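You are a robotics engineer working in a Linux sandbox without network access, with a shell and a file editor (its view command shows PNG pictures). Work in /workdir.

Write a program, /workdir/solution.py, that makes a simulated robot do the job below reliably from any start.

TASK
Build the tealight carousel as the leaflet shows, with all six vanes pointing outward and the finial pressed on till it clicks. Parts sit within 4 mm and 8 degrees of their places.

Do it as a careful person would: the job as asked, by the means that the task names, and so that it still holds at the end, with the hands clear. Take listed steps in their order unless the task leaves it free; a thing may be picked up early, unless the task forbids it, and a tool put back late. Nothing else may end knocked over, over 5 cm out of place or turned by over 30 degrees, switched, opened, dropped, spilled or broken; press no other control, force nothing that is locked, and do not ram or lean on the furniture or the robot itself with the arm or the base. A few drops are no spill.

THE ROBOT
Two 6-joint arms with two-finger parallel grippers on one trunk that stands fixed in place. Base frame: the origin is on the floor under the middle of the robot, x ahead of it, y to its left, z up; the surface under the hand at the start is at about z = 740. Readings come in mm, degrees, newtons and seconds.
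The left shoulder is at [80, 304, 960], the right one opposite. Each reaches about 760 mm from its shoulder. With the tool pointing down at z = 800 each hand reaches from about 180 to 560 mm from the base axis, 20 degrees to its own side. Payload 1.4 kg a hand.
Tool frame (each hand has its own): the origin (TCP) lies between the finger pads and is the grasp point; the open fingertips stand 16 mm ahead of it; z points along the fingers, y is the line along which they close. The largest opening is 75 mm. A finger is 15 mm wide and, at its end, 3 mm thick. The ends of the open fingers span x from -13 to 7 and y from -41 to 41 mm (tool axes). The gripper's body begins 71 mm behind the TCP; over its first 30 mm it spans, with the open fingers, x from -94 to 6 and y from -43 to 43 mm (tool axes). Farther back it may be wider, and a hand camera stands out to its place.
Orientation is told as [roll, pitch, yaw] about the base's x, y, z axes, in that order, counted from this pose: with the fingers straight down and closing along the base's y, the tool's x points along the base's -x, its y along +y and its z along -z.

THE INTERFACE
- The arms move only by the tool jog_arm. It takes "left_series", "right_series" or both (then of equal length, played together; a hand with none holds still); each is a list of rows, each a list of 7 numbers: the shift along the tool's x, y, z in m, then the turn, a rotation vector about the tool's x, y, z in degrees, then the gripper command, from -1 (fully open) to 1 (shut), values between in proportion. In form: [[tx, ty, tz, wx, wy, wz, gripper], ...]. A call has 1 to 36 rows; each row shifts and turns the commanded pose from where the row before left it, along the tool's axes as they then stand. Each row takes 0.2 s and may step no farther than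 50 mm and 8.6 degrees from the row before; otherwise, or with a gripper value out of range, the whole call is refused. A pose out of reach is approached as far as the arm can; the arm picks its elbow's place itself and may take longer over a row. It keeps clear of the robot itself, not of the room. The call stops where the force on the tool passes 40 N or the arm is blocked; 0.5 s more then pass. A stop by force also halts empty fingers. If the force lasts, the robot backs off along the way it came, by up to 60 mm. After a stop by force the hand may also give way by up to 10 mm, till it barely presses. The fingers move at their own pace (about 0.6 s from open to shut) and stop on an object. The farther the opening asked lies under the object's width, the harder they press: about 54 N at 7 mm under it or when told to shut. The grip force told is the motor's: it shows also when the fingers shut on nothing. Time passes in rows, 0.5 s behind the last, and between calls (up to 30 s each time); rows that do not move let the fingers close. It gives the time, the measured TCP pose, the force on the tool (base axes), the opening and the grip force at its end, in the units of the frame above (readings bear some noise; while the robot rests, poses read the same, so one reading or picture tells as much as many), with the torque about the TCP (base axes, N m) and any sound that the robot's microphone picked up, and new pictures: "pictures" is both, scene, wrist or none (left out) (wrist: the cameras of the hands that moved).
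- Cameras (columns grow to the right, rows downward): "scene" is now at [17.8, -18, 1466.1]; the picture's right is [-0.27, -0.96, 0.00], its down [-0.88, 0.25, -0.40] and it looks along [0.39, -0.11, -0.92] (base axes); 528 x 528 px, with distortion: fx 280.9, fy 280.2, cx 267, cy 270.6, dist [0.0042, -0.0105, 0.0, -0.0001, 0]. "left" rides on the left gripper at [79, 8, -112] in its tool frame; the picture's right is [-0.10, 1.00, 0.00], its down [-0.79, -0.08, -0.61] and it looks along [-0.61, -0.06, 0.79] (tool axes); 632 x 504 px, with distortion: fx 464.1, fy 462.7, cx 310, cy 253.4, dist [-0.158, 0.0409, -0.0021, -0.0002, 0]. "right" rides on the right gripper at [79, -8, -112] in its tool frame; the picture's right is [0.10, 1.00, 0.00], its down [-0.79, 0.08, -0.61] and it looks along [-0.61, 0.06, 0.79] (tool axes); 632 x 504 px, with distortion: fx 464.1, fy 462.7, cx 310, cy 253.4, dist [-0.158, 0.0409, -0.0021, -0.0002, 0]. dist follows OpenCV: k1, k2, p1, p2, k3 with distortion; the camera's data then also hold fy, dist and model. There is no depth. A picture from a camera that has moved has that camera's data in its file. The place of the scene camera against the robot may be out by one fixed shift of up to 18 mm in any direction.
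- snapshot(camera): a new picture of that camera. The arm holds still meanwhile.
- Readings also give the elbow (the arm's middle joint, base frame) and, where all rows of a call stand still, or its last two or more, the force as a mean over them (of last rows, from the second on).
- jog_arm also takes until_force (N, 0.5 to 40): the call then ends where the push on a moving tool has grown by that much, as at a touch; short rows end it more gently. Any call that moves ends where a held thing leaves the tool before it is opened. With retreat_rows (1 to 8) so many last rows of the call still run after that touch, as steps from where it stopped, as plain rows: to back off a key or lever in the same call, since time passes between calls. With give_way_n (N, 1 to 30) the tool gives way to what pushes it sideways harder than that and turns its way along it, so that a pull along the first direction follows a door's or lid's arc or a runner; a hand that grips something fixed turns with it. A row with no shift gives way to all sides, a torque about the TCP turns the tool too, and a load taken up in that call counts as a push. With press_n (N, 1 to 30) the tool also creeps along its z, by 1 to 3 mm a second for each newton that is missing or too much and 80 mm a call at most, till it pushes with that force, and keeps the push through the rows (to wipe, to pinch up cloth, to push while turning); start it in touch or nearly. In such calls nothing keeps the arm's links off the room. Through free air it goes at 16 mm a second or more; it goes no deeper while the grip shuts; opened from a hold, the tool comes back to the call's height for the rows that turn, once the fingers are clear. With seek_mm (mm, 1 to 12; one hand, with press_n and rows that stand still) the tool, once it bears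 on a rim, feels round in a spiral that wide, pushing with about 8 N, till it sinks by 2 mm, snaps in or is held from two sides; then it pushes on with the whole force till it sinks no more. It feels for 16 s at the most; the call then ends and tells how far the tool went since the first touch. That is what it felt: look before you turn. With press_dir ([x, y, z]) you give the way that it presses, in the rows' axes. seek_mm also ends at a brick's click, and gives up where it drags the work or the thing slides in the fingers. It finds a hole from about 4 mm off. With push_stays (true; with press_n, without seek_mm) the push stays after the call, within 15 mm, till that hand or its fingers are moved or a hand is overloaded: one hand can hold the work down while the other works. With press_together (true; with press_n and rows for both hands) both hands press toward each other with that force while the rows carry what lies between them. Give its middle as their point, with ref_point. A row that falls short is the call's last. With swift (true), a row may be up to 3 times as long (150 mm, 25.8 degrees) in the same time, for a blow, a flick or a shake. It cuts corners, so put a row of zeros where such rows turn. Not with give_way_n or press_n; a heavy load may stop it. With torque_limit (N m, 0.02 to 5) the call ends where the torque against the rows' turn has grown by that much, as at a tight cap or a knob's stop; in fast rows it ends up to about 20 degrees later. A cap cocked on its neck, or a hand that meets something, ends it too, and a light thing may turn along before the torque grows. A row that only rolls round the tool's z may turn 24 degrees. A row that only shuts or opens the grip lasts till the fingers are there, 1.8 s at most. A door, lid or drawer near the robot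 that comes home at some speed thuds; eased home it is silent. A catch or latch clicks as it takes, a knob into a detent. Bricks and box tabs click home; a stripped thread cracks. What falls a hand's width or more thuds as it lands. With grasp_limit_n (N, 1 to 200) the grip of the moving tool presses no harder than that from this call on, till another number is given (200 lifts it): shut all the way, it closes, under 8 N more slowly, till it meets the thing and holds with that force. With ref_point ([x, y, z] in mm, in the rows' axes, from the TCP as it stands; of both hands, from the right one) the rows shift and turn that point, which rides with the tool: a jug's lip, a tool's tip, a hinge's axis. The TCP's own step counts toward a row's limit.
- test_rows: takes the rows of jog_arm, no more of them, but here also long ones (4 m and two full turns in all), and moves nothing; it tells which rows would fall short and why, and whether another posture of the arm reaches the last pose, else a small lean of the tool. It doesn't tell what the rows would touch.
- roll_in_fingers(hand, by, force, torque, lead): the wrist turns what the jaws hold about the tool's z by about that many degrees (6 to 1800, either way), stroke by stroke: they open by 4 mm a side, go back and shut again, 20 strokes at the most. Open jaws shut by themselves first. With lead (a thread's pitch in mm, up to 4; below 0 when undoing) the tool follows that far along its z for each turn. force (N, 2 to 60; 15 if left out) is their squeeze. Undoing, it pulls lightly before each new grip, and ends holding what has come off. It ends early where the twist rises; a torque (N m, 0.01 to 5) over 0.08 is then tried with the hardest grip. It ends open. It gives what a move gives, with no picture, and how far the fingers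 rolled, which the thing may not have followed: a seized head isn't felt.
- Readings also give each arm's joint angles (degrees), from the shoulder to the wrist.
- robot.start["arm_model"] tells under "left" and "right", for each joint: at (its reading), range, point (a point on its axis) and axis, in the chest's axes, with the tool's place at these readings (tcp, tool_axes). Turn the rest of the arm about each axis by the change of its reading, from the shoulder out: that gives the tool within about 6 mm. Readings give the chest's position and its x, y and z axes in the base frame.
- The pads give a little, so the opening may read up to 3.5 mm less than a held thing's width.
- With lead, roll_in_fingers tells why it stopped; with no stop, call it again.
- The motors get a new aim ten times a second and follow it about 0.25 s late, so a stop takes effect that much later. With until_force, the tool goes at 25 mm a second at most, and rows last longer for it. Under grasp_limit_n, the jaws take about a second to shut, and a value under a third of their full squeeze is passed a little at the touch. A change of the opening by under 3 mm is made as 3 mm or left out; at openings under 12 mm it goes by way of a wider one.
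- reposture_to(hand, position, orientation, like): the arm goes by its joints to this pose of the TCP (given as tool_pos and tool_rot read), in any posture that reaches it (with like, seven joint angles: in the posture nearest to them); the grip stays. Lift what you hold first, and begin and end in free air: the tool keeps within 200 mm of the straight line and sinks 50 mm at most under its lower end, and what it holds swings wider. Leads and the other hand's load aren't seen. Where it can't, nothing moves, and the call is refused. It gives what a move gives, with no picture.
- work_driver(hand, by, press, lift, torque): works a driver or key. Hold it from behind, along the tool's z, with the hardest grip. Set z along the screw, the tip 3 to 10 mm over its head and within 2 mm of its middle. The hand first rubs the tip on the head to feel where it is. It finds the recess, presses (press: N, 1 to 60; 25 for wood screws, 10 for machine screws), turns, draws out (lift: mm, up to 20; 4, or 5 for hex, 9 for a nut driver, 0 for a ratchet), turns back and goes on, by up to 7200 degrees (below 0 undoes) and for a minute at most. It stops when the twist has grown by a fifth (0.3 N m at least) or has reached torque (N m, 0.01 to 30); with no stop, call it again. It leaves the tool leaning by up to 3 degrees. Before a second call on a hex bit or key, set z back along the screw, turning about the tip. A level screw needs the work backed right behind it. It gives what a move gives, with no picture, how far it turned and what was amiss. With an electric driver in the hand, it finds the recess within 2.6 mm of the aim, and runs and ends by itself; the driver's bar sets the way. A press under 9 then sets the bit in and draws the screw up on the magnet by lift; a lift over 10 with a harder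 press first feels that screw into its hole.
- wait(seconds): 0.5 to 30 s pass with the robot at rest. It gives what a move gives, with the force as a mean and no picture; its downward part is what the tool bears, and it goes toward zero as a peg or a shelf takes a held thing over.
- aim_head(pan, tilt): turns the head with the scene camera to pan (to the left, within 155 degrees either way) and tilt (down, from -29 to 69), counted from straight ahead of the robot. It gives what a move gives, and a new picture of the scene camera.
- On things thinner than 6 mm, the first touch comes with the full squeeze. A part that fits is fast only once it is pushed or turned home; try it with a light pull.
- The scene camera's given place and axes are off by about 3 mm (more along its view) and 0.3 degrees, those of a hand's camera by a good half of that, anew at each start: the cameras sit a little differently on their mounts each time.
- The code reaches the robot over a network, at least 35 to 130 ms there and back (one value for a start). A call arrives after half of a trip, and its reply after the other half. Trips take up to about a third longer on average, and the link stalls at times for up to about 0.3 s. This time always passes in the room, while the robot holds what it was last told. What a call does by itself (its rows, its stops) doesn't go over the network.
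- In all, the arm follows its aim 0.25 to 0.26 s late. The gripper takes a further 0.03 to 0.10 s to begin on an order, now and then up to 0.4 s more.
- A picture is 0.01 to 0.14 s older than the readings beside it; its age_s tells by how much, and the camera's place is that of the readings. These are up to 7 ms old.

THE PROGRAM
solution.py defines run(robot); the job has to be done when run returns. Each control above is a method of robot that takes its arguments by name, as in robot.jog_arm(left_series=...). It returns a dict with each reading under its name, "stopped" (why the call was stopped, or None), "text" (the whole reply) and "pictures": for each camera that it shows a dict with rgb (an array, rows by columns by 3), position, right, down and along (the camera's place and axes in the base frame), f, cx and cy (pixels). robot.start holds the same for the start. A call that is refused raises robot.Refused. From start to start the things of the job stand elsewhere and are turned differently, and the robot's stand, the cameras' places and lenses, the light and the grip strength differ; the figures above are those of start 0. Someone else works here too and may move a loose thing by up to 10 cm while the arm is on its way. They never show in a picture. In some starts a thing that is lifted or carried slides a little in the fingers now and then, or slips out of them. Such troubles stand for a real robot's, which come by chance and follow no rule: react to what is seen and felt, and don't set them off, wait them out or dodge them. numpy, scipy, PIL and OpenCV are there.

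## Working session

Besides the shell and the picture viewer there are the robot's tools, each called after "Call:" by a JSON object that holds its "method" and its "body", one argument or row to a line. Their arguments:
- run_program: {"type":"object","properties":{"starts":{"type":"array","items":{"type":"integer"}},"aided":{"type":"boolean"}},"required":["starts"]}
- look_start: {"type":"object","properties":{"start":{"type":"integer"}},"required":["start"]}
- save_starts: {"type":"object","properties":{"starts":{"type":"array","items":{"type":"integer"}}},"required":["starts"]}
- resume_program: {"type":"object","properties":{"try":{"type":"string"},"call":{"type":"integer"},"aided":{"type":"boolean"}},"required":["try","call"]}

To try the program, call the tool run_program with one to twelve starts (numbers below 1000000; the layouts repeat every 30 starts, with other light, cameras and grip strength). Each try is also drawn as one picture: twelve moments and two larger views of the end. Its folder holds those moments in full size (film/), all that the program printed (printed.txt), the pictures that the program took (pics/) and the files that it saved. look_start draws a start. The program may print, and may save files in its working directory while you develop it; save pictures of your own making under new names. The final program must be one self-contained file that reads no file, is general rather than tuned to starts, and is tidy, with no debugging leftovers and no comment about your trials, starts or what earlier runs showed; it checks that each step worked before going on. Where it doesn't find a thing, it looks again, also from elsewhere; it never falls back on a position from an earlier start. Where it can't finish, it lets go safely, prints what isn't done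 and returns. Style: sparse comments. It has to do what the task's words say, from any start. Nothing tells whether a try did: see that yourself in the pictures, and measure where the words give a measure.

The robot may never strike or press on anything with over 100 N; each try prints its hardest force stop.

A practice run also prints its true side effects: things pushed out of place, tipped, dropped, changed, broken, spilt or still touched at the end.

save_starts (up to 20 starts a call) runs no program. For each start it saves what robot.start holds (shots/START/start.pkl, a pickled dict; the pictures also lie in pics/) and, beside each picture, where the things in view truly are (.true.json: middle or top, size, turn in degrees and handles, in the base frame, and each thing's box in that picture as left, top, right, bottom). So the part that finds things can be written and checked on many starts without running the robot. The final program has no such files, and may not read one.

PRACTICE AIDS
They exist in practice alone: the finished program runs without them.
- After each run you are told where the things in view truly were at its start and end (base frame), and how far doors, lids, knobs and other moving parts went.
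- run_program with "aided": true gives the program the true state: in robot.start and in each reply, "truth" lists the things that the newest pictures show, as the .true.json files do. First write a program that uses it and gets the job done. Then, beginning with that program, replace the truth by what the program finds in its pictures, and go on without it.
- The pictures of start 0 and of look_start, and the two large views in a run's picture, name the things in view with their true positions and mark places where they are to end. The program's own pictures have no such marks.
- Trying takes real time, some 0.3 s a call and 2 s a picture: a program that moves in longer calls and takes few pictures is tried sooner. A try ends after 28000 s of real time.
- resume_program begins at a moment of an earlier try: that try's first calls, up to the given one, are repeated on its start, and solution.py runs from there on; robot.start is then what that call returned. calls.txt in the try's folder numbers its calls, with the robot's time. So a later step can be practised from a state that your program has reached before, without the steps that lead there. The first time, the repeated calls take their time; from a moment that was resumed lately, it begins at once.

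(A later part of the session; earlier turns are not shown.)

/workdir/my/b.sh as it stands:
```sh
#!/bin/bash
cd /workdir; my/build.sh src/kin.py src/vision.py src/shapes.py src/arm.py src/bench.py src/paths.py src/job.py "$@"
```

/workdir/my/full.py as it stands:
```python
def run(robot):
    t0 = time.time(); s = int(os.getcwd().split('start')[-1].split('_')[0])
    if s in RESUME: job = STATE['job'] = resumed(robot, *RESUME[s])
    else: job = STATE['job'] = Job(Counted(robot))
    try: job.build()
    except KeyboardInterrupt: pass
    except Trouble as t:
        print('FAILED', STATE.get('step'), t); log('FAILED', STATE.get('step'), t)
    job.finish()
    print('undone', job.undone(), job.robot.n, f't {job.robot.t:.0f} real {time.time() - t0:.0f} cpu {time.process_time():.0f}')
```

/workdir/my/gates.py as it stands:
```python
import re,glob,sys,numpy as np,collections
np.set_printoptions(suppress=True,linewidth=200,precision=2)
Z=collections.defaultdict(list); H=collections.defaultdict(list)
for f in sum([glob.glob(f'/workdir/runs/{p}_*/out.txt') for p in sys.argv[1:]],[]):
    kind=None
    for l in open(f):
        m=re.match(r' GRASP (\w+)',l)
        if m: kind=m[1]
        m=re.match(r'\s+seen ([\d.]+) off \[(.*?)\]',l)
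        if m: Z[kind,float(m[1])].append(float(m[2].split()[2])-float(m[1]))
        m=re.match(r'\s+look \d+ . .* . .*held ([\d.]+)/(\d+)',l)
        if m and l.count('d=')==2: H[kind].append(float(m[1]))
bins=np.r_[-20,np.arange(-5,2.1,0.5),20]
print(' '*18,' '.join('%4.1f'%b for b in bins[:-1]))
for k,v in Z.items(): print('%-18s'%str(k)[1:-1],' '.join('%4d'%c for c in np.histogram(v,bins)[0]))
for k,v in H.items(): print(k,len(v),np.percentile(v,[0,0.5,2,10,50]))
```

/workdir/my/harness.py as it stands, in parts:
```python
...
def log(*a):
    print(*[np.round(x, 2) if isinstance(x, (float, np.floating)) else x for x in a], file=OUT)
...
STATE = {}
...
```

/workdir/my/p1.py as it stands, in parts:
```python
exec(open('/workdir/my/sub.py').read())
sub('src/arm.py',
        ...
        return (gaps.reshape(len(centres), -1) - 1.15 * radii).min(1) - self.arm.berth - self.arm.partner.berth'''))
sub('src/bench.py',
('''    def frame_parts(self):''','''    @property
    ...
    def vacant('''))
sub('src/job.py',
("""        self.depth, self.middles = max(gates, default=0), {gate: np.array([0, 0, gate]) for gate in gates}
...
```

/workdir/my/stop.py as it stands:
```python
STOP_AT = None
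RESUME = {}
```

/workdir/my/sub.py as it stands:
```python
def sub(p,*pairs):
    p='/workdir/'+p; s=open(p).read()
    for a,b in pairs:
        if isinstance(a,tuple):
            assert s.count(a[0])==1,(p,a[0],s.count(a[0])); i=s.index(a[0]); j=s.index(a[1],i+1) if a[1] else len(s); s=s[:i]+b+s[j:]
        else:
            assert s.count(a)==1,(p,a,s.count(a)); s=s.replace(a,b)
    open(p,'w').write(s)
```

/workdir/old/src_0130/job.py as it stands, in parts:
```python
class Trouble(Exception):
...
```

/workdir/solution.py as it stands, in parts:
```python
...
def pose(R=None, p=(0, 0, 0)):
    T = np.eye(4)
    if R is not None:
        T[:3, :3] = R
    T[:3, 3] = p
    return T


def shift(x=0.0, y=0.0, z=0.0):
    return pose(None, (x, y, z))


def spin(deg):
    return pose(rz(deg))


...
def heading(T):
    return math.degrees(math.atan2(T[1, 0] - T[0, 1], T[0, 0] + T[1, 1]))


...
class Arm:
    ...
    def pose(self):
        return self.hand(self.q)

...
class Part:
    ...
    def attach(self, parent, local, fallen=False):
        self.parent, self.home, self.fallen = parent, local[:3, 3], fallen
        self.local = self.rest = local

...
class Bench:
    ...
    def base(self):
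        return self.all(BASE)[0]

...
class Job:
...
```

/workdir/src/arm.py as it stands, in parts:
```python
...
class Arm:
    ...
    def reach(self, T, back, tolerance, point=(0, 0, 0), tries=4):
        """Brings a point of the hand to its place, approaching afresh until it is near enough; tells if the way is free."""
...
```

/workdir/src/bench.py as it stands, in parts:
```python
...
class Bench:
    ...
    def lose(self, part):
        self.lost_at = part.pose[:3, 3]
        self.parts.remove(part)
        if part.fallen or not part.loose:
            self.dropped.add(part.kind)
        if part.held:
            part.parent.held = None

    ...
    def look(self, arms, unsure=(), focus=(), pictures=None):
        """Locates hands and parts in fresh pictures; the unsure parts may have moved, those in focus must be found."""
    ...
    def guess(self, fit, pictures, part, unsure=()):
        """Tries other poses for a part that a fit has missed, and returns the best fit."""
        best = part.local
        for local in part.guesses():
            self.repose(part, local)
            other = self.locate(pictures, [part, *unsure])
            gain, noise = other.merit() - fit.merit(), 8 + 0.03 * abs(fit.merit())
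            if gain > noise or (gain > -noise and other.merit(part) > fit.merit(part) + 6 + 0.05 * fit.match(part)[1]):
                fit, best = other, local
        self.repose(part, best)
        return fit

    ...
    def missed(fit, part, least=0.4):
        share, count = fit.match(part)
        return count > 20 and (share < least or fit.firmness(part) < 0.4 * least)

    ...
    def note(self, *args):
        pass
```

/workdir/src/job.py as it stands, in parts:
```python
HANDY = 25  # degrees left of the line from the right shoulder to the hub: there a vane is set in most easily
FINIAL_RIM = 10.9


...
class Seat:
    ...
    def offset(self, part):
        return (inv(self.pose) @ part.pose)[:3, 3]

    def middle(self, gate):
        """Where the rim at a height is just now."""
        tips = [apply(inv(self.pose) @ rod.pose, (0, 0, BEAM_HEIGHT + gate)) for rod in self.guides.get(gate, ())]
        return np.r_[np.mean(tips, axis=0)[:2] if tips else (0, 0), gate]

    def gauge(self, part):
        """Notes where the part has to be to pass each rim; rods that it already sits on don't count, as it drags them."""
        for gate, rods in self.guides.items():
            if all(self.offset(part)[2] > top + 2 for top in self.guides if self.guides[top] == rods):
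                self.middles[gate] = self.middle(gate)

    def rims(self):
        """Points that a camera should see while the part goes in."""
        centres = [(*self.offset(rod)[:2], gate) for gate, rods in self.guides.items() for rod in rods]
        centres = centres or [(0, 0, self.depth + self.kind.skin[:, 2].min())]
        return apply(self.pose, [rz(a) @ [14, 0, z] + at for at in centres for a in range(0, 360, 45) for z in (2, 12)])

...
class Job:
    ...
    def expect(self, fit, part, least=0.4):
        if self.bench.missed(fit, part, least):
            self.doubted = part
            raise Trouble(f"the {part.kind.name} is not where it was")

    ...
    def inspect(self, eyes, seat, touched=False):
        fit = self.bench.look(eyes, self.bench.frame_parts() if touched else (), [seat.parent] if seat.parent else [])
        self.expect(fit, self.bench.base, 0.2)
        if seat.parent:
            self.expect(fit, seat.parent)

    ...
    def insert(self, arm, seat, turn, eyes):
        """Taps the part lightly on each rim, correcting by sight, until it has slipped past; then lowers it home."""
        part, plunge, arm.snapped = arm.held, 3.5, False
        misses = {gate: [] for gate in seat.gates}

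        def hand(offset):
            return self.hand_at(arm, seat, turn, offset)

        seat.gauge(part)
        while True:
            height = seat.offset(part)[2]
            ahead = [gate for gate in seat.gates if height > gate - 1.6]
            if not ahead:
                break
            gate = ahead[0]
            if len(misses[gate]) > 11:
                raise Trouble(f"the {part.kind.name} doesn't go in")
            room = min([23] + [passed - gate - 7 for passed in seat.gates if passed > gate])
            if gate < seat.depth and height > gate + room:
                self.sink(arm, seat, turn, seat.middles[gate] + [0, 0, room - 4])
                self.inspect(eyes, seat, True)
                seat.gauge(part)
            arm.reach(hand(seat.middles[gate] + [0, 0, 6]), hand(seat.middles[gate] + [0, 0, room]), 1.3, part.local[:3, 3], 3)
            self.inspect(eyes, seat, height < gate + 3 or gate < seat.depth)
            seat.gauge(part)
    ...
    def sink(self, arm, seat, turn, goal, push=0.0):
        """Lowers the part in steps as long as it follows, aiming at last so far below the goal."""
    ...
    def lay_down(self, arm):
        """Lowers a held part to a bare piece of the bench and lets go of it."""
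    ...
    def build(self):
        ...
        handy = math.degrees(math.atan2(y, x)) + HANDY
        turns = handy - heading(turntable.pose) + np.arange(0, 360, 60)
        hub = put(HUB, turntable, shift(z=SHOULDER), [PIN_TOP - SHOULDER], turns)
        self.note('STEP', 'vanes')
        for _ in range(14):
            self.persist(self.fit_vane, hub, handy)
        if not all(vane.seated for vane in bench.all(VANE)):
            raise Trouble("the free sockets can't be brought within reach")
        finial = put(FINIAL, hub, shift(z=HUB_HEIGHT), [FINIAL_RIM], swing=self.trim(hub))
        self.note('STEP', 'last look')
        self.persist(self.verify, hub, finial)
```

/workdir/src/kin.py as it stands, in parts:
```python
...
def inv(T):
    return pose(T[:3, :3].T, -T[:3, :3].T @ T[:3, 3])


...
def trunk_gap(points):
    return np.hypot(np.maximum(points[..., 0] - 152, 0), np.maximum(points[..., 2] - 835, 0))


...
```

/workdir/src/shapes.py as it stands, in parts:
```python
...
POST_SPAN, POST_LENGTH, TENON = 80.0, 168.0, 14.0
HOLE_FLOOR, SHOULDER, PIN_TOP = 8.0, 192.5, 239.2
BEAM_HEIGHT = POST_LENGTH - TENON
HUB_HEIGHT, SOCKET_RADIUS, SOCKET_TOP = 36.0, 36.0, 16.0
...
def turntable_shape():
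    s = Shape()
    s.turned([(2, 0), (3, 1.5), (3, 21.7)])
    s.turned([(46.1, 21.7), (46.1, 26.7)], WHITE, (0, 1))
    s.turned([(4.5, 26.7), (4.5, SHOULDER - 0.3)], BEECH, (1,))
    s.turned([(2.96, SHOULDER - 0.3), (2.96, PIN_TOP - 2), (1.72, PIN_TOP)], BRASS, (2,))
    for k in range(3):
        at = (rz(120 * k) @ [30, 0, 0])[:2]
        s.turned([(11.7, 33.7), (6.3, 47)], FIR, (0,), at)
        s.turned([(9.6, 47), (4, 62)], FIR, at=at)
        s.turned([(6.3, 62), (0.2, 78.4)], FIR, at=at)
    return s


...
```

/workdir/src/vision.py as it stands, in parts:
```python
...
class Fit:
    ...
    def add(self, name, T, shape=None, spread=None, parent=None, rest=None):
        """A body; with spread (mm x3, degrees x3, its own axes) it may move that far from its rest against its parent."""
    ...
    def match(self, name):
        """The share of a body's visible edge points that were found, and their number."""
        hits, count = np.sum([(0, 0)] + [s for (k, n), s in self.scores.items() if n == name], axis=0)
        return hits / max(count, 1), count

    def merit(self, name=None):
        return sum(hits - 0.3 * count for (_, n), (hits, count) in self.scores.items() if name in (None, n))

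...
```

```bash
cd /workdir && python3 - <<'E'
exec(open('/workdir/my/sub.py').read())
sub('src/shapes.py',
 ("HOLE_FLOOR, SHOULDER, PIN_TOP = 8.0, 192.5, 239.2","HOLE_FLOOR, SHOULDER, PIN_TOP = 8.0, 192.5, 238.2"),
 ("(2.96, PIN_TOP - 2), (1.72, PIN_TOP)]","(2.96, PIN_TOP - 1), (1.72, PIN_TOP + 1)]"))
sub('src/kin.py',
 ('''    return np.hypot(np.maximum(points[..., 0] - 152, 0), np.maximum(points[..., 2] - 835, 0))
''','''    """The distance to the robot's deck and to the mast behind it."""
    x, y, z = np.moveaxis(points, -1, 0)
    return np.linalg.norm(np.maximum([[x - 152, z - 835], [x, np.abs(y) - 60]], 0), axis=1).min(0)
'''))
sub('src/bench.py',
 ('''            if gain > noise or (gain > -noise and other.merit(part) > fit.merit(part) + 6 + 0.05 * fit.match(part)[1]):
                fit, best = other, local
''','''            clearer = other.merit(part) > fit.merit(part) + 6 + 0.05 * fit.match(part)[1]
            if other.match(part)[0] > 0.45 and gain > (-noise if clearer else noise):
                fit, best = other, local
'''))
sub('src/job.py',
 ("FINIAL_RIM = 10.9\n",""),("[FINIAL_RIM]","[PIN_TOP - SHOULDER - HUB_HEIGHT]"),
 (('    def gauge(self, part):','    def rims(self):'),'''    def height(self, part, gate):
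        """How high above its place a part is at a rim; of several rims, the highest counts."""
        T = inv(self.pose) @ part.pose
        return T[2, 3] + abs(T[2, 1]) * max((abs(rod.home[1]) for rod in self.guides.get(gate, ())), default=0)

    def ahead(self, part):
        """The next rim that a part has to pass, or None."""
        return next((gate for gate in self.gates if self.height(part, gate) > gate - 1.6), None)

    def gauge(self, part):
        """Notes where the rims are that the part hangs clear of; those that it rests on, it drags along."""
        self.middles.update({gate: self.middle(gate) for gate in self.guides if self.offset(part)[2] > gate + 2})

'''),
 (('''        while True:
            height = seat.offset(part)[2]''','''            self.note('poised\''''),'''        while (gate := seat.ahead(part)) is not None:
            height = seat.offset(part)[2]
            if len(misses[gate]) > 11:
                raise Trouble(f"the {part.kind.name} doesn't go in")
            room = min([23] + [passed - gate - 12 for passed in seat.gates if passed > gate])
            if gate < seat.depth and height > gate + room + 4:
                self.sink(arm, seat, turn, seat.middles[gate] + [0, 0, min(room, 19)])
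                self.inspect(eyes, seat, True)
            arm.reach(hand(seat.middles[gate] + [0, 0, 6]), hand(seat.middles[gate] + [0, 0, room]), 1.3, part.local[:3, 3], 3)
            self.inspect(eyes, seat, height < gate + 3 or gate < seat.depth)
            seat.gauge(part)
            if (seat.ahead(part) or 0) > gate:  # it has caught on a rim that it had passed
                misses[gate].append(np.zeros(3))
                continue
'''),
 ('''            if seat.offset(part)[2] > 0.6 * min(seat.gates, default=8):
''','''            last = min(seat.gates, default=8)
            if seat.height(part, last) > 0.6 * last:
'''),
 ('''            if seat.offset(part)[2] < (4.5 if snaps else 1.5):
''','''            if seat.offset(part)[2] < (4.5 if snaps else 1.5):
'''),
 ('''        self.expect(fit, self.bench.base, 0.2)
        if seat.parent:
            self.expect(fit, seat.parent)
''','''        self.expect(fit, self.bench.base, 0.2)
        self.expect(fit, eyes[0].held, 0.25)
        if seat.parent:
            self.expect(fit, seat.parent)
'''),
 ('''        elif self.doubted:
            self.review([self.doubted])
''','''        elif self.doubted in self.bench.parts and self.doubted.held:
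            self.find_load(self.doubted.parent)
        elif self.doubted in self.bench.parts:
            self.review([self.doubted])
'''),
 ('''    def review(self, parts):''','''    def find_load(self, arm):
        """Looks again for a part that has moved in the fingers, and lays it down if it can't be made out there."""
        part = arm.held
        if self.bench.missed(self.bench.look([arm]), part):
            self.lay_down(arm)
            self.bench.lose(part)
            self.bench.dropped.add(part.kind)

    def review(self, parts):'''))
E
sed -n '/    def insert/,/    def sink/p' src/job.py; python3 --version; grep -n "eyes\b" src/job.py | grep -n "watch"
```

```text
    def insert(self, arm, seat, turn, eyes):
        """Taps the part lightly on each rim, correcting by sight, until it has slipped past; then lowers it home."""
        part, plunge, arm.snapped = arm.held, 3.5, False
        misses = {gate: [] for gate in seat.gates}

        def hand(offset):
            return self.hand_at(arm, seat, turn, offset)

        seat.gauge(part)
        while (gate := seat.ahead(part)) is not None:
            height = seat.offset(part)[2]
            if len(misses[gate]) > 11:
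                raise Trouble(f"the {part.kind.name} doesn't go in")
            room = min([23] + [passed - gate - 12 for passed in seat.gates if passed > gate])
            if gate < seat.depth and height > gate + room + 4:
                self.sink(arm, seat, turn, seat.middles[gate] + [0, 0, min(room, 19)])
                self.inspect(eyes, seat, True)
            arm.reach(hand(seat.middles[gate] + [0, 0, 6]), hand(seat.middles[gate] + [0, 0, room]), 1.3, part.local[:3, 3], 3)
            self.inspect(eyes, seat, height < gate + 3 or gate < seat.depth)
            seat.gauge(part)
            if (seat.ahead(part) or 0) > gate:  # it has caught on a rim that it had passed
                misses[gate].append(np.zeros(3))
                continue
            self.note('poised', gate, offset_of(part, seat), seat.middles[gate])
            aim = seat.middles[gate] + groping(misses[gate])
            arm.approach(hand(aim), hand(aim + [0, 0, 14]), part.local[:3, 3], True, plunge / 14)
            self.note('tap', seat.offset(part) - aim, arm.force)
            self.inspect(eyes, seat, True)
            self.note('seen', gate, offset_of(part, seat), seat.middles[gate])
            miss = seat.offset(part) - seat.middle(gate)
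            misses[gate].append(miss)
            plunge = min(plunge + 1.5, 7) if miss[2] > 0.7 else max(plunge - 0.5, 3.5)
        snaps = part.kind is FINIAL and seat.parent is not None
        for push in (1.5, 4, 7):
            self.sink(arm, seat, turn, (0, 0, 0), push)
            self.inspect(eyes, seat, True)
            self.note('sunk', offset_of(part, seat))
            if seat.offset(part)[2] < (4.5 if snaps else 1.5):
                break
        else:
            last = min(seat.gates, default=8)
            if seat.height(part, last) > 0.6 * last:
                raise Trouble(f"the {part.kind.name} doesn't go home")
        if snaps:
            if not arm.snapped and not arm.press(part.local[:3, 3], range(8, 45, 4)):
                raise Trouble("the finial doesn't click")
            self.bench.look(eyes, self.bench.frame_parts())

    def sink(self, arm, seat, turn, goal, push=0.0):
Python 3.13.15
4:487:        eyes = self.watch(arm, np.vstack([seat.rims(), apply(part.pose, foot)]), poses)
20:643:            eyes = self.watch(arm, seat.rims(), poses)
```

```bash
cd /workdir && cat > my/fake.py <<'E'
FAKE = {120: (0, 70, 30, 0), 121: (1, -40, 75, 12), 122: (1, 60, -60, -15), 123: (3, -80, -20, 8)}
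_place = Job.place
def faked_place(self, arm, seat):
    s = int(os.getcwd().split('start')[-1].split('_')[0]); STATE['placed'] = STATE.get('placed', 0) + 1
    if s in FAKE and STATE['placed'] == FAKE[s][0] + 1:
        _, x, y, a = FAKE[s]; base = self.bench.base
        log('FAKE', base.pose[:3, 3], heading(base.pose)); base.attach(None, shift(x, y) @ base.pose @ spin(a))
    return _place(self, arm, seat)
Job.place = faked_place
E
cp -r src old/src046; my/b.sh my/harness.py my/stop.py my/fake.py my/full.py; python3 -c "import ast;ast.parse(open('solution.py').read())"
```

```text
(no output)
```

Call:
{"method": "run_program", "body": {
  "starts": [120,121,122,123,57,79,94,0],
  "aided": true
}}

```text
start 120: the program ran to its end; ended at 1540 s after 649 calls; force stops 0; side effects: none; picture: runs/046_start120/film.png
truly, at the start (base frame, mm): carousel base middle [479.0, -201.0, 763.0], turned -87.0 degrees; tree turntable middle [482.0, 129.0, 871.0], turned -87.0 degrees; tealight middle [330.0, -44.0, 757.0], turned -87.0 degrees; tealight middle [327.0, 28.0, 757.0], turned -87.0 degrees; tealight middle [402.0, -40.0, 757.0], turned -87.0 degrees; tealight middle [399.0, 32.0, 757.0], turned -87.0 degrees; turned post middle [328.0, 101.0, 836.0], turned -87.0 degrees; turned post middle [325.0, 161.0, 836.0], turned -87.0 degrees; top beam middle [617.0, -454.0, 765.0], turned -87.0 degrees; spoked hub middle [519.0, -4.0, 767.0], turned -77.0 degrees; fan vane middle [374.0, -387.0, 769.0], turned 3.0 degrees; fan vane middle [379.0, -467.0, 769.0], turned 3.0 degrees; fan vane middle [383.0, -547.0, 769.0], turned 3.0 degrees; fan vane middle [499.0, -380.0, 769.0], turned 3.0 degrees; fan vane middle [503.0, -460.0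, 769.0], turned 3.0 degrees; fan vane middle [508.0, -540.0, 769.0], turned 3.0 degrees
truly, at the end (base frame, mm): carousel base middle [479.0, -201.0, 763.0], turned -87.0 degrees; tree turntable middle [479.0, -201.0, 876.0], turned -87.0 degrees; tealight middle [543.0, -141.0, 779.0], turned -114.0 degrees; tealight middle [409.0, -149.0, 779.0], turned -82.0 degrees; tealight middle [547.0, -254.0, 779.0], turned -116.0 degrees; tealight middle [416.0, -261.0, 779.0], turned -124.0 degrees; turned post middle [483.0, -281.0, 841.0], turned -134.0 degrees; turned post middle [475.0, -121.0, 841.0], turned -117.0 degrees; top beam middle [479.0, -202.0, 917.0], turned -87.0 degrees; spoked hub middle [479.0, -201.0, 967.0], turned -27.0 degrees; fan vane middle [418.0, -240.0, 967.0], turned -147.0 degrees; fan vane middle [483.0, -273.0, 967.0], turned -87.0 degrees; fan vane middle [540.0, -162.0, 967.0], turned 33.0 degrees; fan vane middle [476.0, -129.0, 967.0], turned 93.0 degrees; fan vane middle [415.0, -168.0, 967.0], turned 153.0 degrees; fan vane middle [544.0, -234.0, 967.0], turned -27.0 degrees
TROUBLE 22 the tealight's seat is out of reach
TROUBLE 24 the base is not where it was
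TROUBLE 592 the finial is not where it was
VERIFY 647 [-0.1   0.13 -0.  ] 0.1979444093391578 -0.0165886348781612 [] [] beam [ 479. -202.] -87.0 hub [ 479. -201.] -27.0 turn [ 479. -201.] -87.0
undone [] 649 t 1540 real 1945 cpu 301

start 121: the program ran to its end; ended at 1582 s after 643 calls; force stops 0; side effects: none; picture: runs/046_start121/film.png
truly, at the start (base frame, mm): carousel base middle [466.0, -201.0, 763.0], turned -91.0 degrees; tree turntable middle [491.0, 128.0, 871.0], turned -91.0 degrees; tealight middle [329.0, -34.0, 757.0], turned -91.0 degrees; tealight middle [330.0, 38.0, 757.0], turned -91.0 degrees; tealight middle [401.0, -35.0, 757.0], turned -91.0 degrees; tealight middle [402.0, 37.0, 757.0], turned -91.0 degrees; turned post middle [336.0, 111.0, 836.0], turned -91.0 degrees; turned post middle [337.0, 171.0, 836.0], turned -91.0 degrees; top beam middle [586.0, -463.0, 765.0], turned -91.0 degrees; spoked hub middle [519.0, -7.0, 767.0], turned -81.0 degrees; fan vane middle [349.0, -379.0, 769.0], turned -1.0 degrees; fan vane middle [348.0, -459.0, 769.0], turned -1.0 degrees; fan vane middle [346.0, -539.0, 769.0], turned -1.0 degrees; fan vane middle [474.0, -381.0, 769.0], turned -1.0 degrees; fan vane middle [473.0, -461.0, 769.0], turned -1.0 degrees; fan vane middle [471.0, -541.0, 769.0], turned -1.0 degrees
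truly, at the end (base frame, mm): carousel base middle [466.0, -201.0, 763.0], turned -91.0 degrees; tree turntable middle [466.0, -201.0, 876.0], turned -83.0 degrees; tealight middle [530.0, -258.0, 779.0], turned -122.0 degrees; tealight middle [400.0, -143.0, 779.0], turned -84.0 degrees; tealight middle [532.0, -147.0, 779.0], turned -115.0 degrees; tealight middle [399.0, -256.0, 779.0], turned -116.0 degrees; turned post middle [464.0, -281.0, 841.0], turned -143.0 degrees; turned post middle [468.0, -121.0, 841.0], turned -135.0 degrees; top beam middle [466.0, -201.0, 917.0], turned -91.0 degrees; spoked hub middle [466.0, -201.0, 967.0], turned -31.0 degrees; fan vane middle [465.0, -274.0, 967.0], turned -91.0 degrees; fan vane middle [528.0, -239.0, 967.0], turned -31.0 degrees; fan vane middle [530.0, -166.0, 967.0], turned 29.0 degrees; fan vane middle [468.0, -129.0, 967.0], turned 89.0 degrees; fan vane middle [404.0, -164.0, 967.0], turned 149.0 degrees; fan vane middle [403.0, -236.0, 967.0], turned -151.0 degrees
TROUBLE 27 the tealight is not where it was
TROUBLE 72 the base is not where it was
VERIFY 641 [ 0.24 -0.22  0.  ] 0.30258675093884335 -18.409342149502038 [] [] beam [ 466. -201.] -91.0 hub [ 466. -201.] -31.0 turn [ 466. -201.] -83.0
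undone [] 643 t 1582 real 1909 cpu 328

start 122: the program ran to its end; ended at 1649 s after 654 calls; force stops 0; side effects: none; picture: runs/046_start122/film.png
truly, at the start (base frame, mm): carousel base middle [460.0, -205.0, 763.0], turned -90.0 degrees; tree turntable middle [480.0, 125.0, 871.0], turned -90.0 degrees; tealight middle [320.0, -40.0, 757.0], turned -90.0 degrees; tealight middle [320.0, 32.0, 757.0], turned -90.0 degrees; tealight middle [392.0, -40.0, 757.0], turned -90.0 degrees; tealight middle [392.0, 32.0, 757.0], turned -90.0 degrees; turned post middle [325.0, 105.0, 836.0], turned -90.0 degrees; turned post middle [325.0, 165.0, 836.0], turned -90.0 degrees; top beam middle [585.0, -465.0, 765.0], turned -90.0 degrees; spoked hub middle [510.0, -10.0, 767.0], turned -80.0 degrees; fan vane middle [346.0, -385.0, 769.0], turned 0.0 degrees; fan vane middle [346.0, -465.0, 769.0], turned 0.0 degrees; fan vane middle [346.0, -545.0, 769.0], turned 0.0 degrees; fan vane middle [471.0, -385.0, 769.0], turned 0.0 degrees; fan vane middle [471.0, -465.0, 769.0], turned 0.0 degrees; fan vane middle [471.0, -545.0, 769.0], turned 0.0 degrees
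truly, at the end (base frame, mm): carousel base middle [460.0, -205.0, 763.0], turned -90.0 degrees; tree turntable middle [460.0, -206.0, 876.0], turned -83.0 degrees; tealight middle [393.0, -260.0, 779.0], turned -115.0 degrees; tealight middle [395.0, -149.0, 779.0], turned -85.0 degrees; tealight middle [526.0, -261.0, 779.0], turned -121.0 degrees; tealight middle [527.0, -149.0, 779.0], turned -107.0 degrees; turned post middle [460.0, -285.0, 841.0], turned -151.0 degrees; turned post middle [460.0, -125.0, 841.0], turned -130.0 degrees; top beam middle [461.0, -205.0, 917.0], turned -90.0 degrees; spoked hub middle [461.0, -206.0, 967.0], turned -31.0 degrees; fan vane middle [460.0, -278.0, 967.0], turned -91.0 degrees; fan vane middle [523.0, -243.0, 967.0], turned -31.0 degrees; fan vane middle [524.0, -170.0, 967.0], turned 29.0 degrees; fan vane middle [462.0, -133.0, 967.0], turned 89.0 degrees; fan vane middle [398.0, -168.0, 967.0], turned 149.0 degrees; fan vane middle [397.0, -241.0, 967.0], turned -151.0 degrees
TROUBLE 58 the tealight's seat is out of reach
TROUBLE 84 the base is not where it was
VERIFY 652 [-0.41  0.69  0.  ] 0.6971988700058205 6.837058674673756 [] [] beam [ 461. -205.] -90.0 hub [ 461. -206.] -31.0 turn [ 460. -206.] -83.0
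undone [] 654 t 1649 real 1999 cpu 359

start 123: the program ran to its end; ended at 1771 s after 695 calls; force stops 0; side effects: none; picture: runs/046_start123/film.png
truly, at the start (base frame, mm): carousel base middle [460.0, -205.0, 763.0], turned -90.0 degrees; tree turntable middle [480.0, 125.0, 871.0], turned -90.0 degrees; tealight middle [320.0, -40.0, 757.0], turned -90.0 degrees; tealight middle [320.0, 32.0, 757.0], turned -90.0 degrees; tealight middle [392.0, -40.0, 757.0], turned -90.0 degrees; tealight middle [392.0, 32.0, 757.0], turned -90.0 degrees; turned post middle [325.0, 105.0, 836.0], turned -90.0 degrees; turned post middle [325.0, 165.0, 836.0], turned -90.0 degrees; top beam middle [585.0, -465.0, 765.0], turned -90.0 degrees; spoked hub middle [510.0, -10.0, 767.0], turned -80.0 degrees; fan vane middle [346.0, -385.0, 769.0], turned 0.0 degrees; fan vane middle [346.0, -465.0, 769.0], turned 0.0 degrees; fan vane middle [346.0, -545.0, 769.0], turned 0.0 degrees; fan vane middle [471.0, -385.0, 769.0], turned 0.0 degrees; fan vane middle [471.0, -465.0, 769.0], turned 0.0 degrees; fan vane middle [471.0, -545.0, 769.0], turned 0.0 degrees
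truly, at the end (base frame, mm): carousel base middle [460.0, -205.0, 763.0], turned -90.0 degrees; tree turntable middle [460.0, -205.0, 876.0], turned -91.0 degrees; tealight middle [526.0, -148.0, 779.0], turned -110.0 degrees; tealight middle [393.0, -149.0, 779.0], turned -92.0 degrees; tealight middle [526.0, -261.0, 779.0], turned -107.0 degrees; tealight middle [395.0, -261.0, 779.0], turned -120.0 degrees; turned post middle [460.0, -285.0, 841.0], turned -139.0 degrees; turned post middle [460.0, -125.0, 841.0], turned -129.0 degrees; top beam middle [460.0, -205.0, 917.0], turned -90.0 degrees; spoked hub middle [460.0, -205.0, 967.0], turned -30.0 degrees; fan vane middle [460.0, -278.0, 967.0], turned -90.0 degrees; fan vane middle [523.0, -242.0, 967.0], turned -30.0 degrees; fan vane middle [523.0, -169.0, 967.0], turned 30.0 degrees; fan vane middle [460.0, -133.0, 967.0], turned 90.0 degrees; fan vane middle [397.0, -169.0, 967.0], turned 150.0 degrees; fan vane middle [397.0, -242.0, 967.0], turned -150.0 degrees
TROUBLE 18 the tealight is not where it was
TROUBLE 127 the base is not where it was
VERIFY 693 [0.64 0.63 0.  ] 0.02509944685374421 -0.7741837692289835 [] [] beam [ 460. -205.] -90.0 hub [ 460. -205.] -30.0 turn [ 460. -205.] -91.0
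undone [] 695 t 1771 real 2148 cpu 353

start 57: the program ran to its end; ended at 1376 s after 586 calls; force stops 0; side effects: none; picture: runs/046_start57/film.png
truly, at the start (base frame, mm): carousel base middle [460.0, -205.0, 763.0], turned -90.0 degrees; tree turntable middle [480.0, 125.0, 871.0], turned -90.0 degrees; tealight middle [320.0, -40.0, 757.0], turned -90.0 degrees; tealight middle [320.0, 32.0, 757.0], turned -90.0 degrees; tealight middle [392.0, -40.0, 757.0], turned -90.0 degrees; tealight middle [392.0, 32.0, 757.0], turned -90.0 degrees; turned post middle [325.0, 105.0, 836.0], turned -90.0 degrees; turned post middle [325.0, 165.0, 836.0], turned -90.0 degrees; top beam middle [585.0, -465.0, 765.0], turned -90.0 degrees; spoked hub middle [510.0, -10.0, 767.0], turned -80.0 degrees; fan vane middle [347.0, -385.0, 769.0], turned 0.0 degrees; fan vane middle [347.0, -465.0, 769.0], turned 0.0 degrees; fan vane middle [347.0, -545.0, 769.0], turned 0.0 degrees; fan vane middle [472.0, -385.0, 769.0], turned 0.0 degrees; fan vane middle [472.0, -465.0, 769.0], turned 0.0 degrees; fan vane middle [472.0, -545.0, 769.0], turned 0.0 degrees
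truly, at the end (base frame, mm): carousel base middle [460.0, -205.0, 763.0], turned -90.0 degrees; tree turntable middle [460.0, -205.0, 876.0], turned -91.0 degrees; tealight middle [527.0, -148.0, 779.0], turned -113.0 degrees; tealight middle [395.0, -149.0, 779.0], turned -84.0 degrees; tealight middle [527.0, -261.0, 779.0], turned -125.0 degrees; tealight middle [394.0, -262.0, 779.0], turned -120.0 degrees; turned post middle [460.0, -285.0, 841.0], turned -151.0 degrees; turned post middle [460.0, -125.0, 841.0], turned -131.0 degrees; top beam middle [460.0, -206.0, 917.0], turned -90.0 degrees; spoked hub middle [460.0, -206.0, 967.0], turned -30.0 degrees; fan vane middle [460.0, -278.0, 967.0], turned -90.0 degrees; fan vane middle [523.0, -242.0, 967.0], turned -30.0 degrees; fan vane middle [523.0, -170.0, 967.0], turned 30.0 degrees; fan vane middle [460.0, -133.0, 967.0], turned 90.0 degrees; fan vane middle [397.0, -169.0, 967.0], turned 150.0 degrees; fan vane middle [397.0, -242.0, 967.0], turned -150.0 degrees
VERIFY 584 [0.38 0.72 0.  ] 0.02426427321842084 -0.5668631730834477 [] [] beam [ 460. -206.] -90.0 hub [ 460. -206.] -30.0 turn [ 460. -205.] -91.0
undone [] 586 t 1376 real 1630 cpu 244

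start 79: the program ran to its end; ended at 1749 s after 732 calls; force stops 0; side effects: none; picture: runs/046_start79/film.png
truly, at the start (base frame, mm): carousel base middle [470.0, -43.0, 763.0], turned -89.0 degrees; tree turntable middle [484.0, 288.0, 871.0], turned -89.0 degrees; tealight middle [327.0, 120.0, 757.0], turned -89.0 degrees; tealight middle [326.0, 192.0, 757.0], turned -89.0 degrees; tealight middle [399.0, 121.0, 757.0], turned -89.0 degrees; tealight middle [398.0, 193.0, 757.0], turned -89.0 degrees; turned post middle [329.0, 265.0, 836.0], turned -89.0 degrees; turned post middle [328.0, 325.0, 836.0], turned -89.0 degrees; top beam middle [600.0, -300.0, 765.0], turned -89.0 degrees; spoked hub middle [516.0, 153.0, 767.0], turned -79.0 degrees; fan vane middle [360.0, -225.0, 769.0], turned 1.0 degrees; fan vane middle [361.0, -305.0, 769.0], turned 1.0 degrees; fan vane middle [363.0, -385.0, 769.0], turned 1.0 degrees; fan vane middle [485.0, -223.0, 769.0], turned 1.0 degrees; fan vane middle [486.0, -303.0, 769.0], turned 1.0 degrees; fan vane middle [488.0, -382.0, 769.0], turned 1.0 degrees
truly, at the end (base frame, mm): carousel base middle [470.0, -43.0, 763.0], turned -89.0 degrees; tree turntable middle [470.0, -42.0, 876.0], turned -91.0 degrees; tealight middle [536.0, -98.0, 779.0], turned -130.0 degrees; tealight middle [404.0, 12.0, 779.0], turned -107.0 degrees; tealight middle [536.0, 14.0, 779.0], turned -89.0 degrees; tealight middle [405.0, -99.0, 779.0], turned -130.0 degrees; turned post middle [472.0, -123.0, 841.0], turned -149.0 degrees; turned post middle [469.0, 37.0, 841.0], turned -130.0 degrees; top beam middle [470.0, -43.0, 917.0], turned -89.0 degrees; spoked hub middle [470.0, -43.0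, 967.0], turned -89.0 degrees; fan vane middle [470.0, -115.0, 967.0], turned -89.0 degrees; fan vane middle [533.0, -78.0, 967.0], turned -29.0 degrees; fan vane middle [532.0, -6.0, 967.0], turned 31.0 degrees; fan vane middle [406.0, -8.0, 967.0], turned 151.0 degrees; fan vane middle [469.0, 30.0, 967.0], turned 91.0 degrees; fan vane middle [407.0, -80.0, 967.0], turned -149.0 degrees
VERIFY 731 [ 0.43 -0.05  0.  ] 0.24305636498229433 -2.199604012869642 [] [] beam [470. -43.] -89.0 hub [470. -43.] -89.0 turn [470. -42.] -91.0
undone [] 732 t 1749 real 2065 cpu 307

start 94: the program ran to its end; ended at 1542 s after 661 calls; force stops 0; side effects: none; picture: runs/046_start94/film.png
truly, at the start (base frame, mm): carousel base middle [464.0, -127.0, 763.0], turned -89.0 degrees; tree turntable middle [480.0, 204.0, 871.0], turned -89.0 degrees; tealight middle [322.0, 37.0, 757.0], turned -89.0 degrees; tealight middle [321.0, 109.0, 757.0], turned -89.0 degrees; tealight middle [394.0, 38.0, 757.0], turned -89.0 degrees; tealight middle [393.0, 110.0, 757.0], turned -89.0 degrees; turned post middle [325.0, 182.0, 836.0], turned -89.0 degrees; turned post middle [324.0, 242.0, 836.0], turned -89.0 degrees; top beam middle [592.0, -385.0, 765.0], turned -89.0 degrees; spoked hub middle [511.0, 69.0, 767.0], turned -79.0 degrees; fan vane middle [353.0, -308.0, 769.0], turned 1.0 degrees; fan vane middle [354.0, -388.0, 769.0], turned 1.0 degrees; fan vane middle [355.0, -468.0, 769.0], turned 1.0 degrees; fan vane middle [478.0, -306.0, 769.0], turned 1.0 degrees; fan vane middle [479.0, -386.0, 769.0], turned 1.0 degrees; fan vane middle [480.0, -466.0, 769.0], turned 1.0 degrees
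truly, at the end (base frame, mm): carousel base middle [464.0, -127.0, 763.0], turned -89.0 degrees; tree turntable middle [464.0, -126.0, 876.0], turned -89.0 degrees; tealight middle [531.0, -182.0, 779.0], turned -130.0 degrees; tealight middle [397.0, -72.0, 779.0], turned -101.0 degrees; tealight middle [399.0, -184.0, 779.0], turned -112.0 degrees; tealight middle [529.0, -70.0, 779.0], turned -118.0 degrees; turned post middle [465.0, -206.0, 841.0], turned -138.0 degrees; turned post middle [463.0, -46.0, 841.0], turned -110.0 degrees; top beam middle [465.0, -127.0, 917.0], turned -89.0 degrees; spoked hub middle [464.0, -126.0, 967.0], turned -29.0 degrees; fan vane middle [465.0, -199.0, 967.0], turned -89.0 degrees; fan vane middle [528.0, -162.0, 967.0], turned -29.0 degrees; fan vane middle [527.0, -90.0, 967.0], turned 31.0 degrees; fan vane middle [464.0, -54.0, 967.0], turned 91.0 degrees; fan vane middle [401.0, -91.0, 967.0], turned 151.0 degrees; fan vane middle [402.0, -163.0, 967.0], turned -149.0 degrees
VERIFY 660 [-0.31 -0.14  0.  ] 0.11970649430799085 -0.15394846278105234 [] [] beam [ 465. -127.] -89.0 hub [ 464. -126.] -29.0 turn [ 464. -126.] -89.0
undone [] 661 t 1542 real 1939 cpu 286

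start 0: the program ran to its end; ended at 1373 s after 574 calls; force stops 0; side effects: none; picture: runs/046_start0/film.png
truly, at the start (base frame, mm): carousel base middle [479.0, -201.0, 763.0], turned -87.0 degrees; tree turntable middle [482.0, 130.0, 871.0], turned -87.0 degrees; tealight middle [330.0, -43.0, 757.0], turned -87.0 degrees; tealight middle [327.0, 28.0, 757.0], turned -87.0 degrees; tealight middle [402.0, -40.0, 757.0], turned -87.0 degrees; tealight middle [398.0, 32.0, 757.0], turned -87.0 degrees; turned post middle [328.0, 102.0, 836.0], turned -87.0 degrees; turned post middle [325.0, 161.0, 836.0], turned -87.0 degrees; top beam middle [617.0, -454.0, 765.0], turned -87.0 degrees; spoked hub middle [519.0, -4.0, 767.0], turned -77.0 degrees; fan vane middle [375.0, -387.0, 769.0], turned 3.0 degrees; fan vane middle [379.0, -467.0, 769.0], turned 3.0 degrees; fan vane middle [383.0, -546.0, 769.0], turned 3.0 degrees; fan vane middle [499.0, -380.0, 769.0], turned 3.0 degrees; fan vane middle [504.0, -460.0, 769.0], turned 3.0 degrees; fan vane middle [508.0, -540.0, 769.0], turned 3.0 degrees
truly, at the end (base frame, mm): carousel base middle [479.0, -201.0, 763.0], turned -87.0 degrees; tree turntable middle [478.0, -201.0, 876.0], turned -88.0 degrees; tealight middle [541.0, -142.0, 779.0], turned -117.0 degrees; tealight middle [410.0, -148.0, 779.0], turned -78.0 degrees; tealight middle [547.0, -253.0, 779.0], turned -110.0 degrees; tealight middle [416.0, -261.0, 779.0], turned -112.0 degrees; turned post middle [483.0, -281.0, 841.0], turned -142.0 degrees; turned post middle [475.0, -121.0, 841.0], turned -124.0 degrees; top beam middle [479.0, -201.0, 917.0], turned -87.0 degrees; spoked hub middle [479.0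, -201.0, 967.0], turned -27.0 degrees; fan vane middle [414.0, -167.0, 967.0], turned 153.0 degrees; fan vane middle [482.0, -273.0, 967.0], turned -87.0 degrees; fan vane middle [540.0, -162.0, 967.0], turned 33.0 degrees; fan vane middle [476.0, -128.0, 967.0], turned 93.0 degrees; fan vane middle [418.0, -240.0, 967.0], turned -147.0 degrees; fan vane middle [543.0, -234.0, 967.0], turned -27.0 degrees
VERIFY 572 [0.47 0.07 0.  ] 0.5638958174595246 -1.4904663596943237 [] [] beam [ 479. -201.] -87.0 hub [ 479. -201.] -27.0 turn [ 478. -201.] -88.0
undone [] 574 t 1373 real 1590 cpu 242
```

```bash
cd /workdir && python3 my/gates.py 046; grep -h -E "press [0-9]+ " runs/046_*/out.txt | awk '{print $2}' | sort -n | uniq -c | tr '\n' ' '; grep -h "heard" runs/046_*/out.txt | sed -E 's/text [0-9]+//' | sort | uniq -c; for r in runs/046_*; do echo -n "$r "; awk '/^STEP/{printf "%s:%s ",$2,$3}' $r/out.txt; echo; done
```

```text
                   -20.0 -5.0 -4.5 -4.0 -3.5 -3.0 -2.5 -2.0 -1.5 -1.0 -0.5  0.0  0.5  1.0  1.5  2.0
'tealight', 6.2       0    1    3   12    8    5    1    2    1    1    2    0    0    0    0    0
'turntable', 14.0     0    1    1    3    1    2    0    0    0    0    1    0    0    0    0    0
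'post', 14.0          2    0    2    2    4    5    1    1    0    0    0    1    0    0    0    0
'beam', 84.2          0    2    2    0    2    1    1    0    0    0    0    0    0    0    0    0
'beam', 38.5          1    0    3    1    0    3    0    0    0    0    2    1    0    0    0    0
'beam', 14.0          1    0    2    2    1    1    0    1    0    0    1    3    2    0    0    0
'hub', 45.7           0    0    1    3    2    2    0    0    0    0    0    0    0    0    0    0
'vane', 15.6          2    7    3    7   12   11    8    2    0    0    2    2    0    0    0    0
'finial', 9.7         0    1    0    2    1    2    2    0    0    0    0    0    1    0    0    0
tealight 140 [0.57 0.57 0.59 0.65 0.8 ]
turntable 34 [0.78 0.78 0.8  0.83 0.9 ]
post 68 [0.75 0.76 0.78 0.81 0.87]
beam 98 [0.78 0.78 0.79 0.83 0.89]
hub 32 [0.88 0.88 0.88 0.89 0.9 ]
vane 348 [0.63 0.66 0.69 0.75 0.82]
finial 53 [0.83 0.84 0.86 0.89 0.95]
      8 8       8 12       8 16       6 20       8    heard: snap
runs/046_start0 tealight:12 tealight:40 tealight:72 tealight:101 turntable:131 post:161 post:193 beam:224 hub:276 vanes:310 finial:524 last:look 
runs/046_start120 tealight:12 tealight:47 tealight:80 tealight:110 turntable:141 post:170 post:211 beam:242 hub:325 vanes:359 finial:586 last:look 
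runs/046_start121 tealight:24 tealight:57 tealight:94 tealight:128 turntable:159 post:190 post:226 beam:256 hub:312 vanes:346 finial:593 last:look 
runs/046_start122 tealight:12 tealight:45 tealight:117 tealight:145 turntable:179 post:207 post:238 beam:268 hub:328 vanes:361 finial:596 last:look 
runs/046_start123 tealight:13 tealight:49 tealight:79 tealight:111 turntable:149 post:189 post:219 beam:250 hub:323 vanes:357 finial:641 last:look 
runs/046_start57 tealight:12 tealight:41 tealight:73 tealight:102 turntable:135 post:165 post:196 beam:224 hub:278 vanes:310 finial:535 last:look 
runs/046_start79 tealight:16 tealight:47 tealight:86 tealight:125 turntable:155 post:188 post:219 beam:250 hub:307 vanes:343 finial:682 last:look 
runs/046_start94 tealight:16 tealight:46 tealight:79 tealight:107 turntable:146 post:178 post:208 beam:246 hub:307 vanes:341 finial:587 last:look 
```

View /workdir/runs/046_start121/film.png

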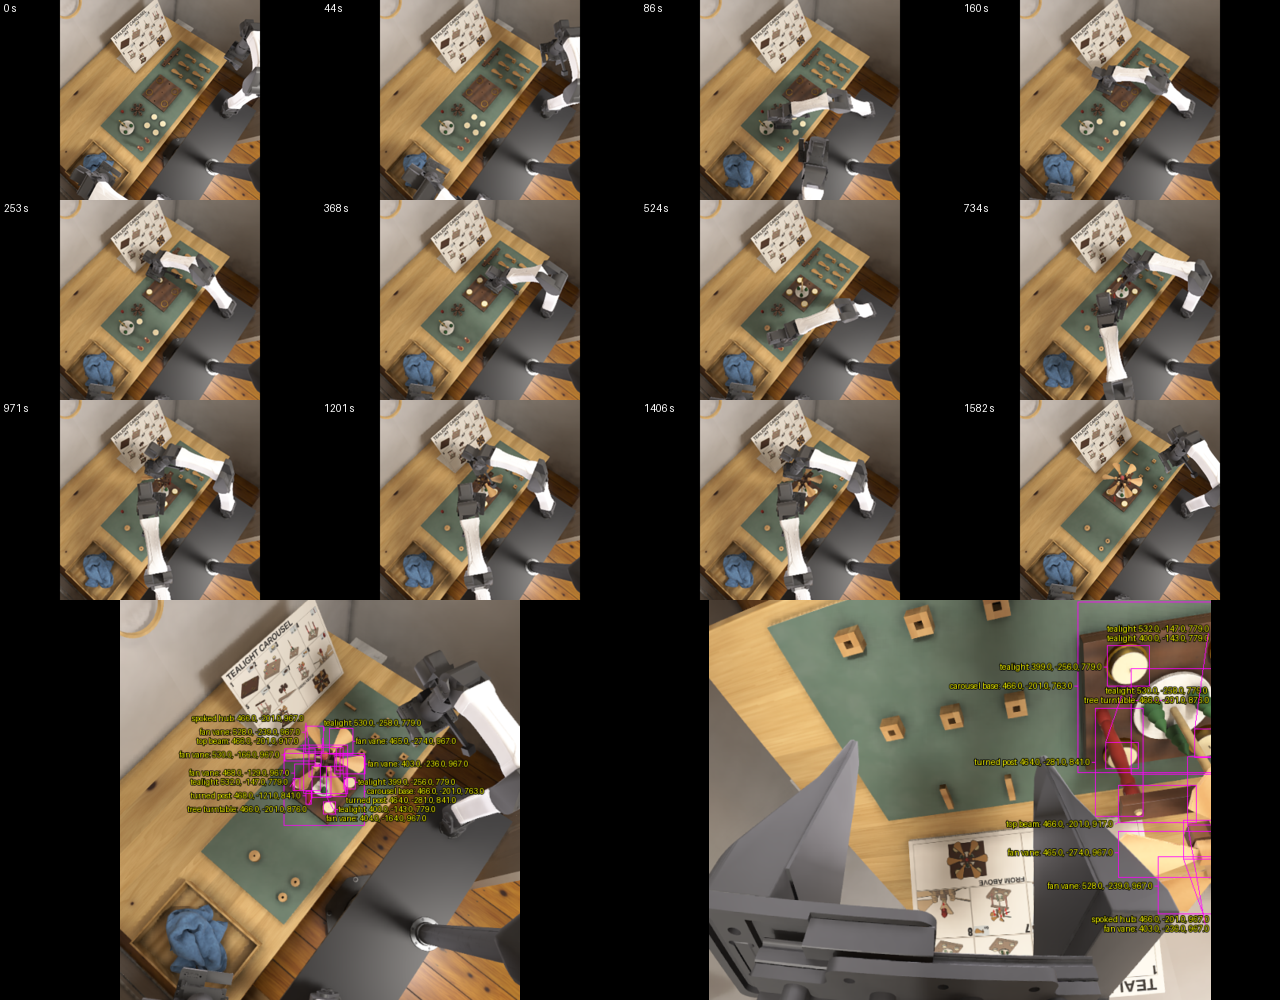

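```bash
cd /workdir && cat my/final.py && python3 my/final.py && wc solution.py && awk 'length>120' solution.py | wc -l && wc -l src/*.py
```

```text
import re,ast
parts=[]
for f in ['kin','vision','shapes','arm','bench','paths','job','main']:
    s=open(f'/workdir/src/{f}.py').read()
    s=re.sub(r'\n    def note\(self, \*args\):\n        pass\n','',s)
    s=s.replace("        if not self.bench.parts:  # dev\n            self.survey()","        self.survey()")
    s='\n'.join(l for l in s.split('\n') if not re.match(r'\s*self\.note\(',l) and not l.endswith('# dev'))
    parts.append(s.strip('\n'))
text='\n\n\n'.join(parts)+'\n'
ast.parse(text); assert 'note(' not in text and 'truly(' not in text and 'offset_of' not in text
open('/workdir/solution.py','w').write(text)
names=set(re.findall(r'(?:def|class) (\w+)',text))|set(re.findall(r'^([A-Z_]+)\b',text,re.M))|set(re.findall(r'self\.(\w+)\s*[,=]',text))
print(len(text.split('\n')),'lines; longest',max(map(len,text.split('\n'))),'; used once:',[n for n in names if len(re.findall(r'\b'+n+r'\b',text))<2])
2281 lines; longest 166 ; used once: ['run']
  2280  13886 113244 solution.py
59
   211 src/arm.py
   440 src/bench.py
   790 src/job.py
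   156 src/kin.py
     9 src/main.py
   105 src/paths.py
   189 src/shapes.py
   401 src/vision.py
  2301 total
```

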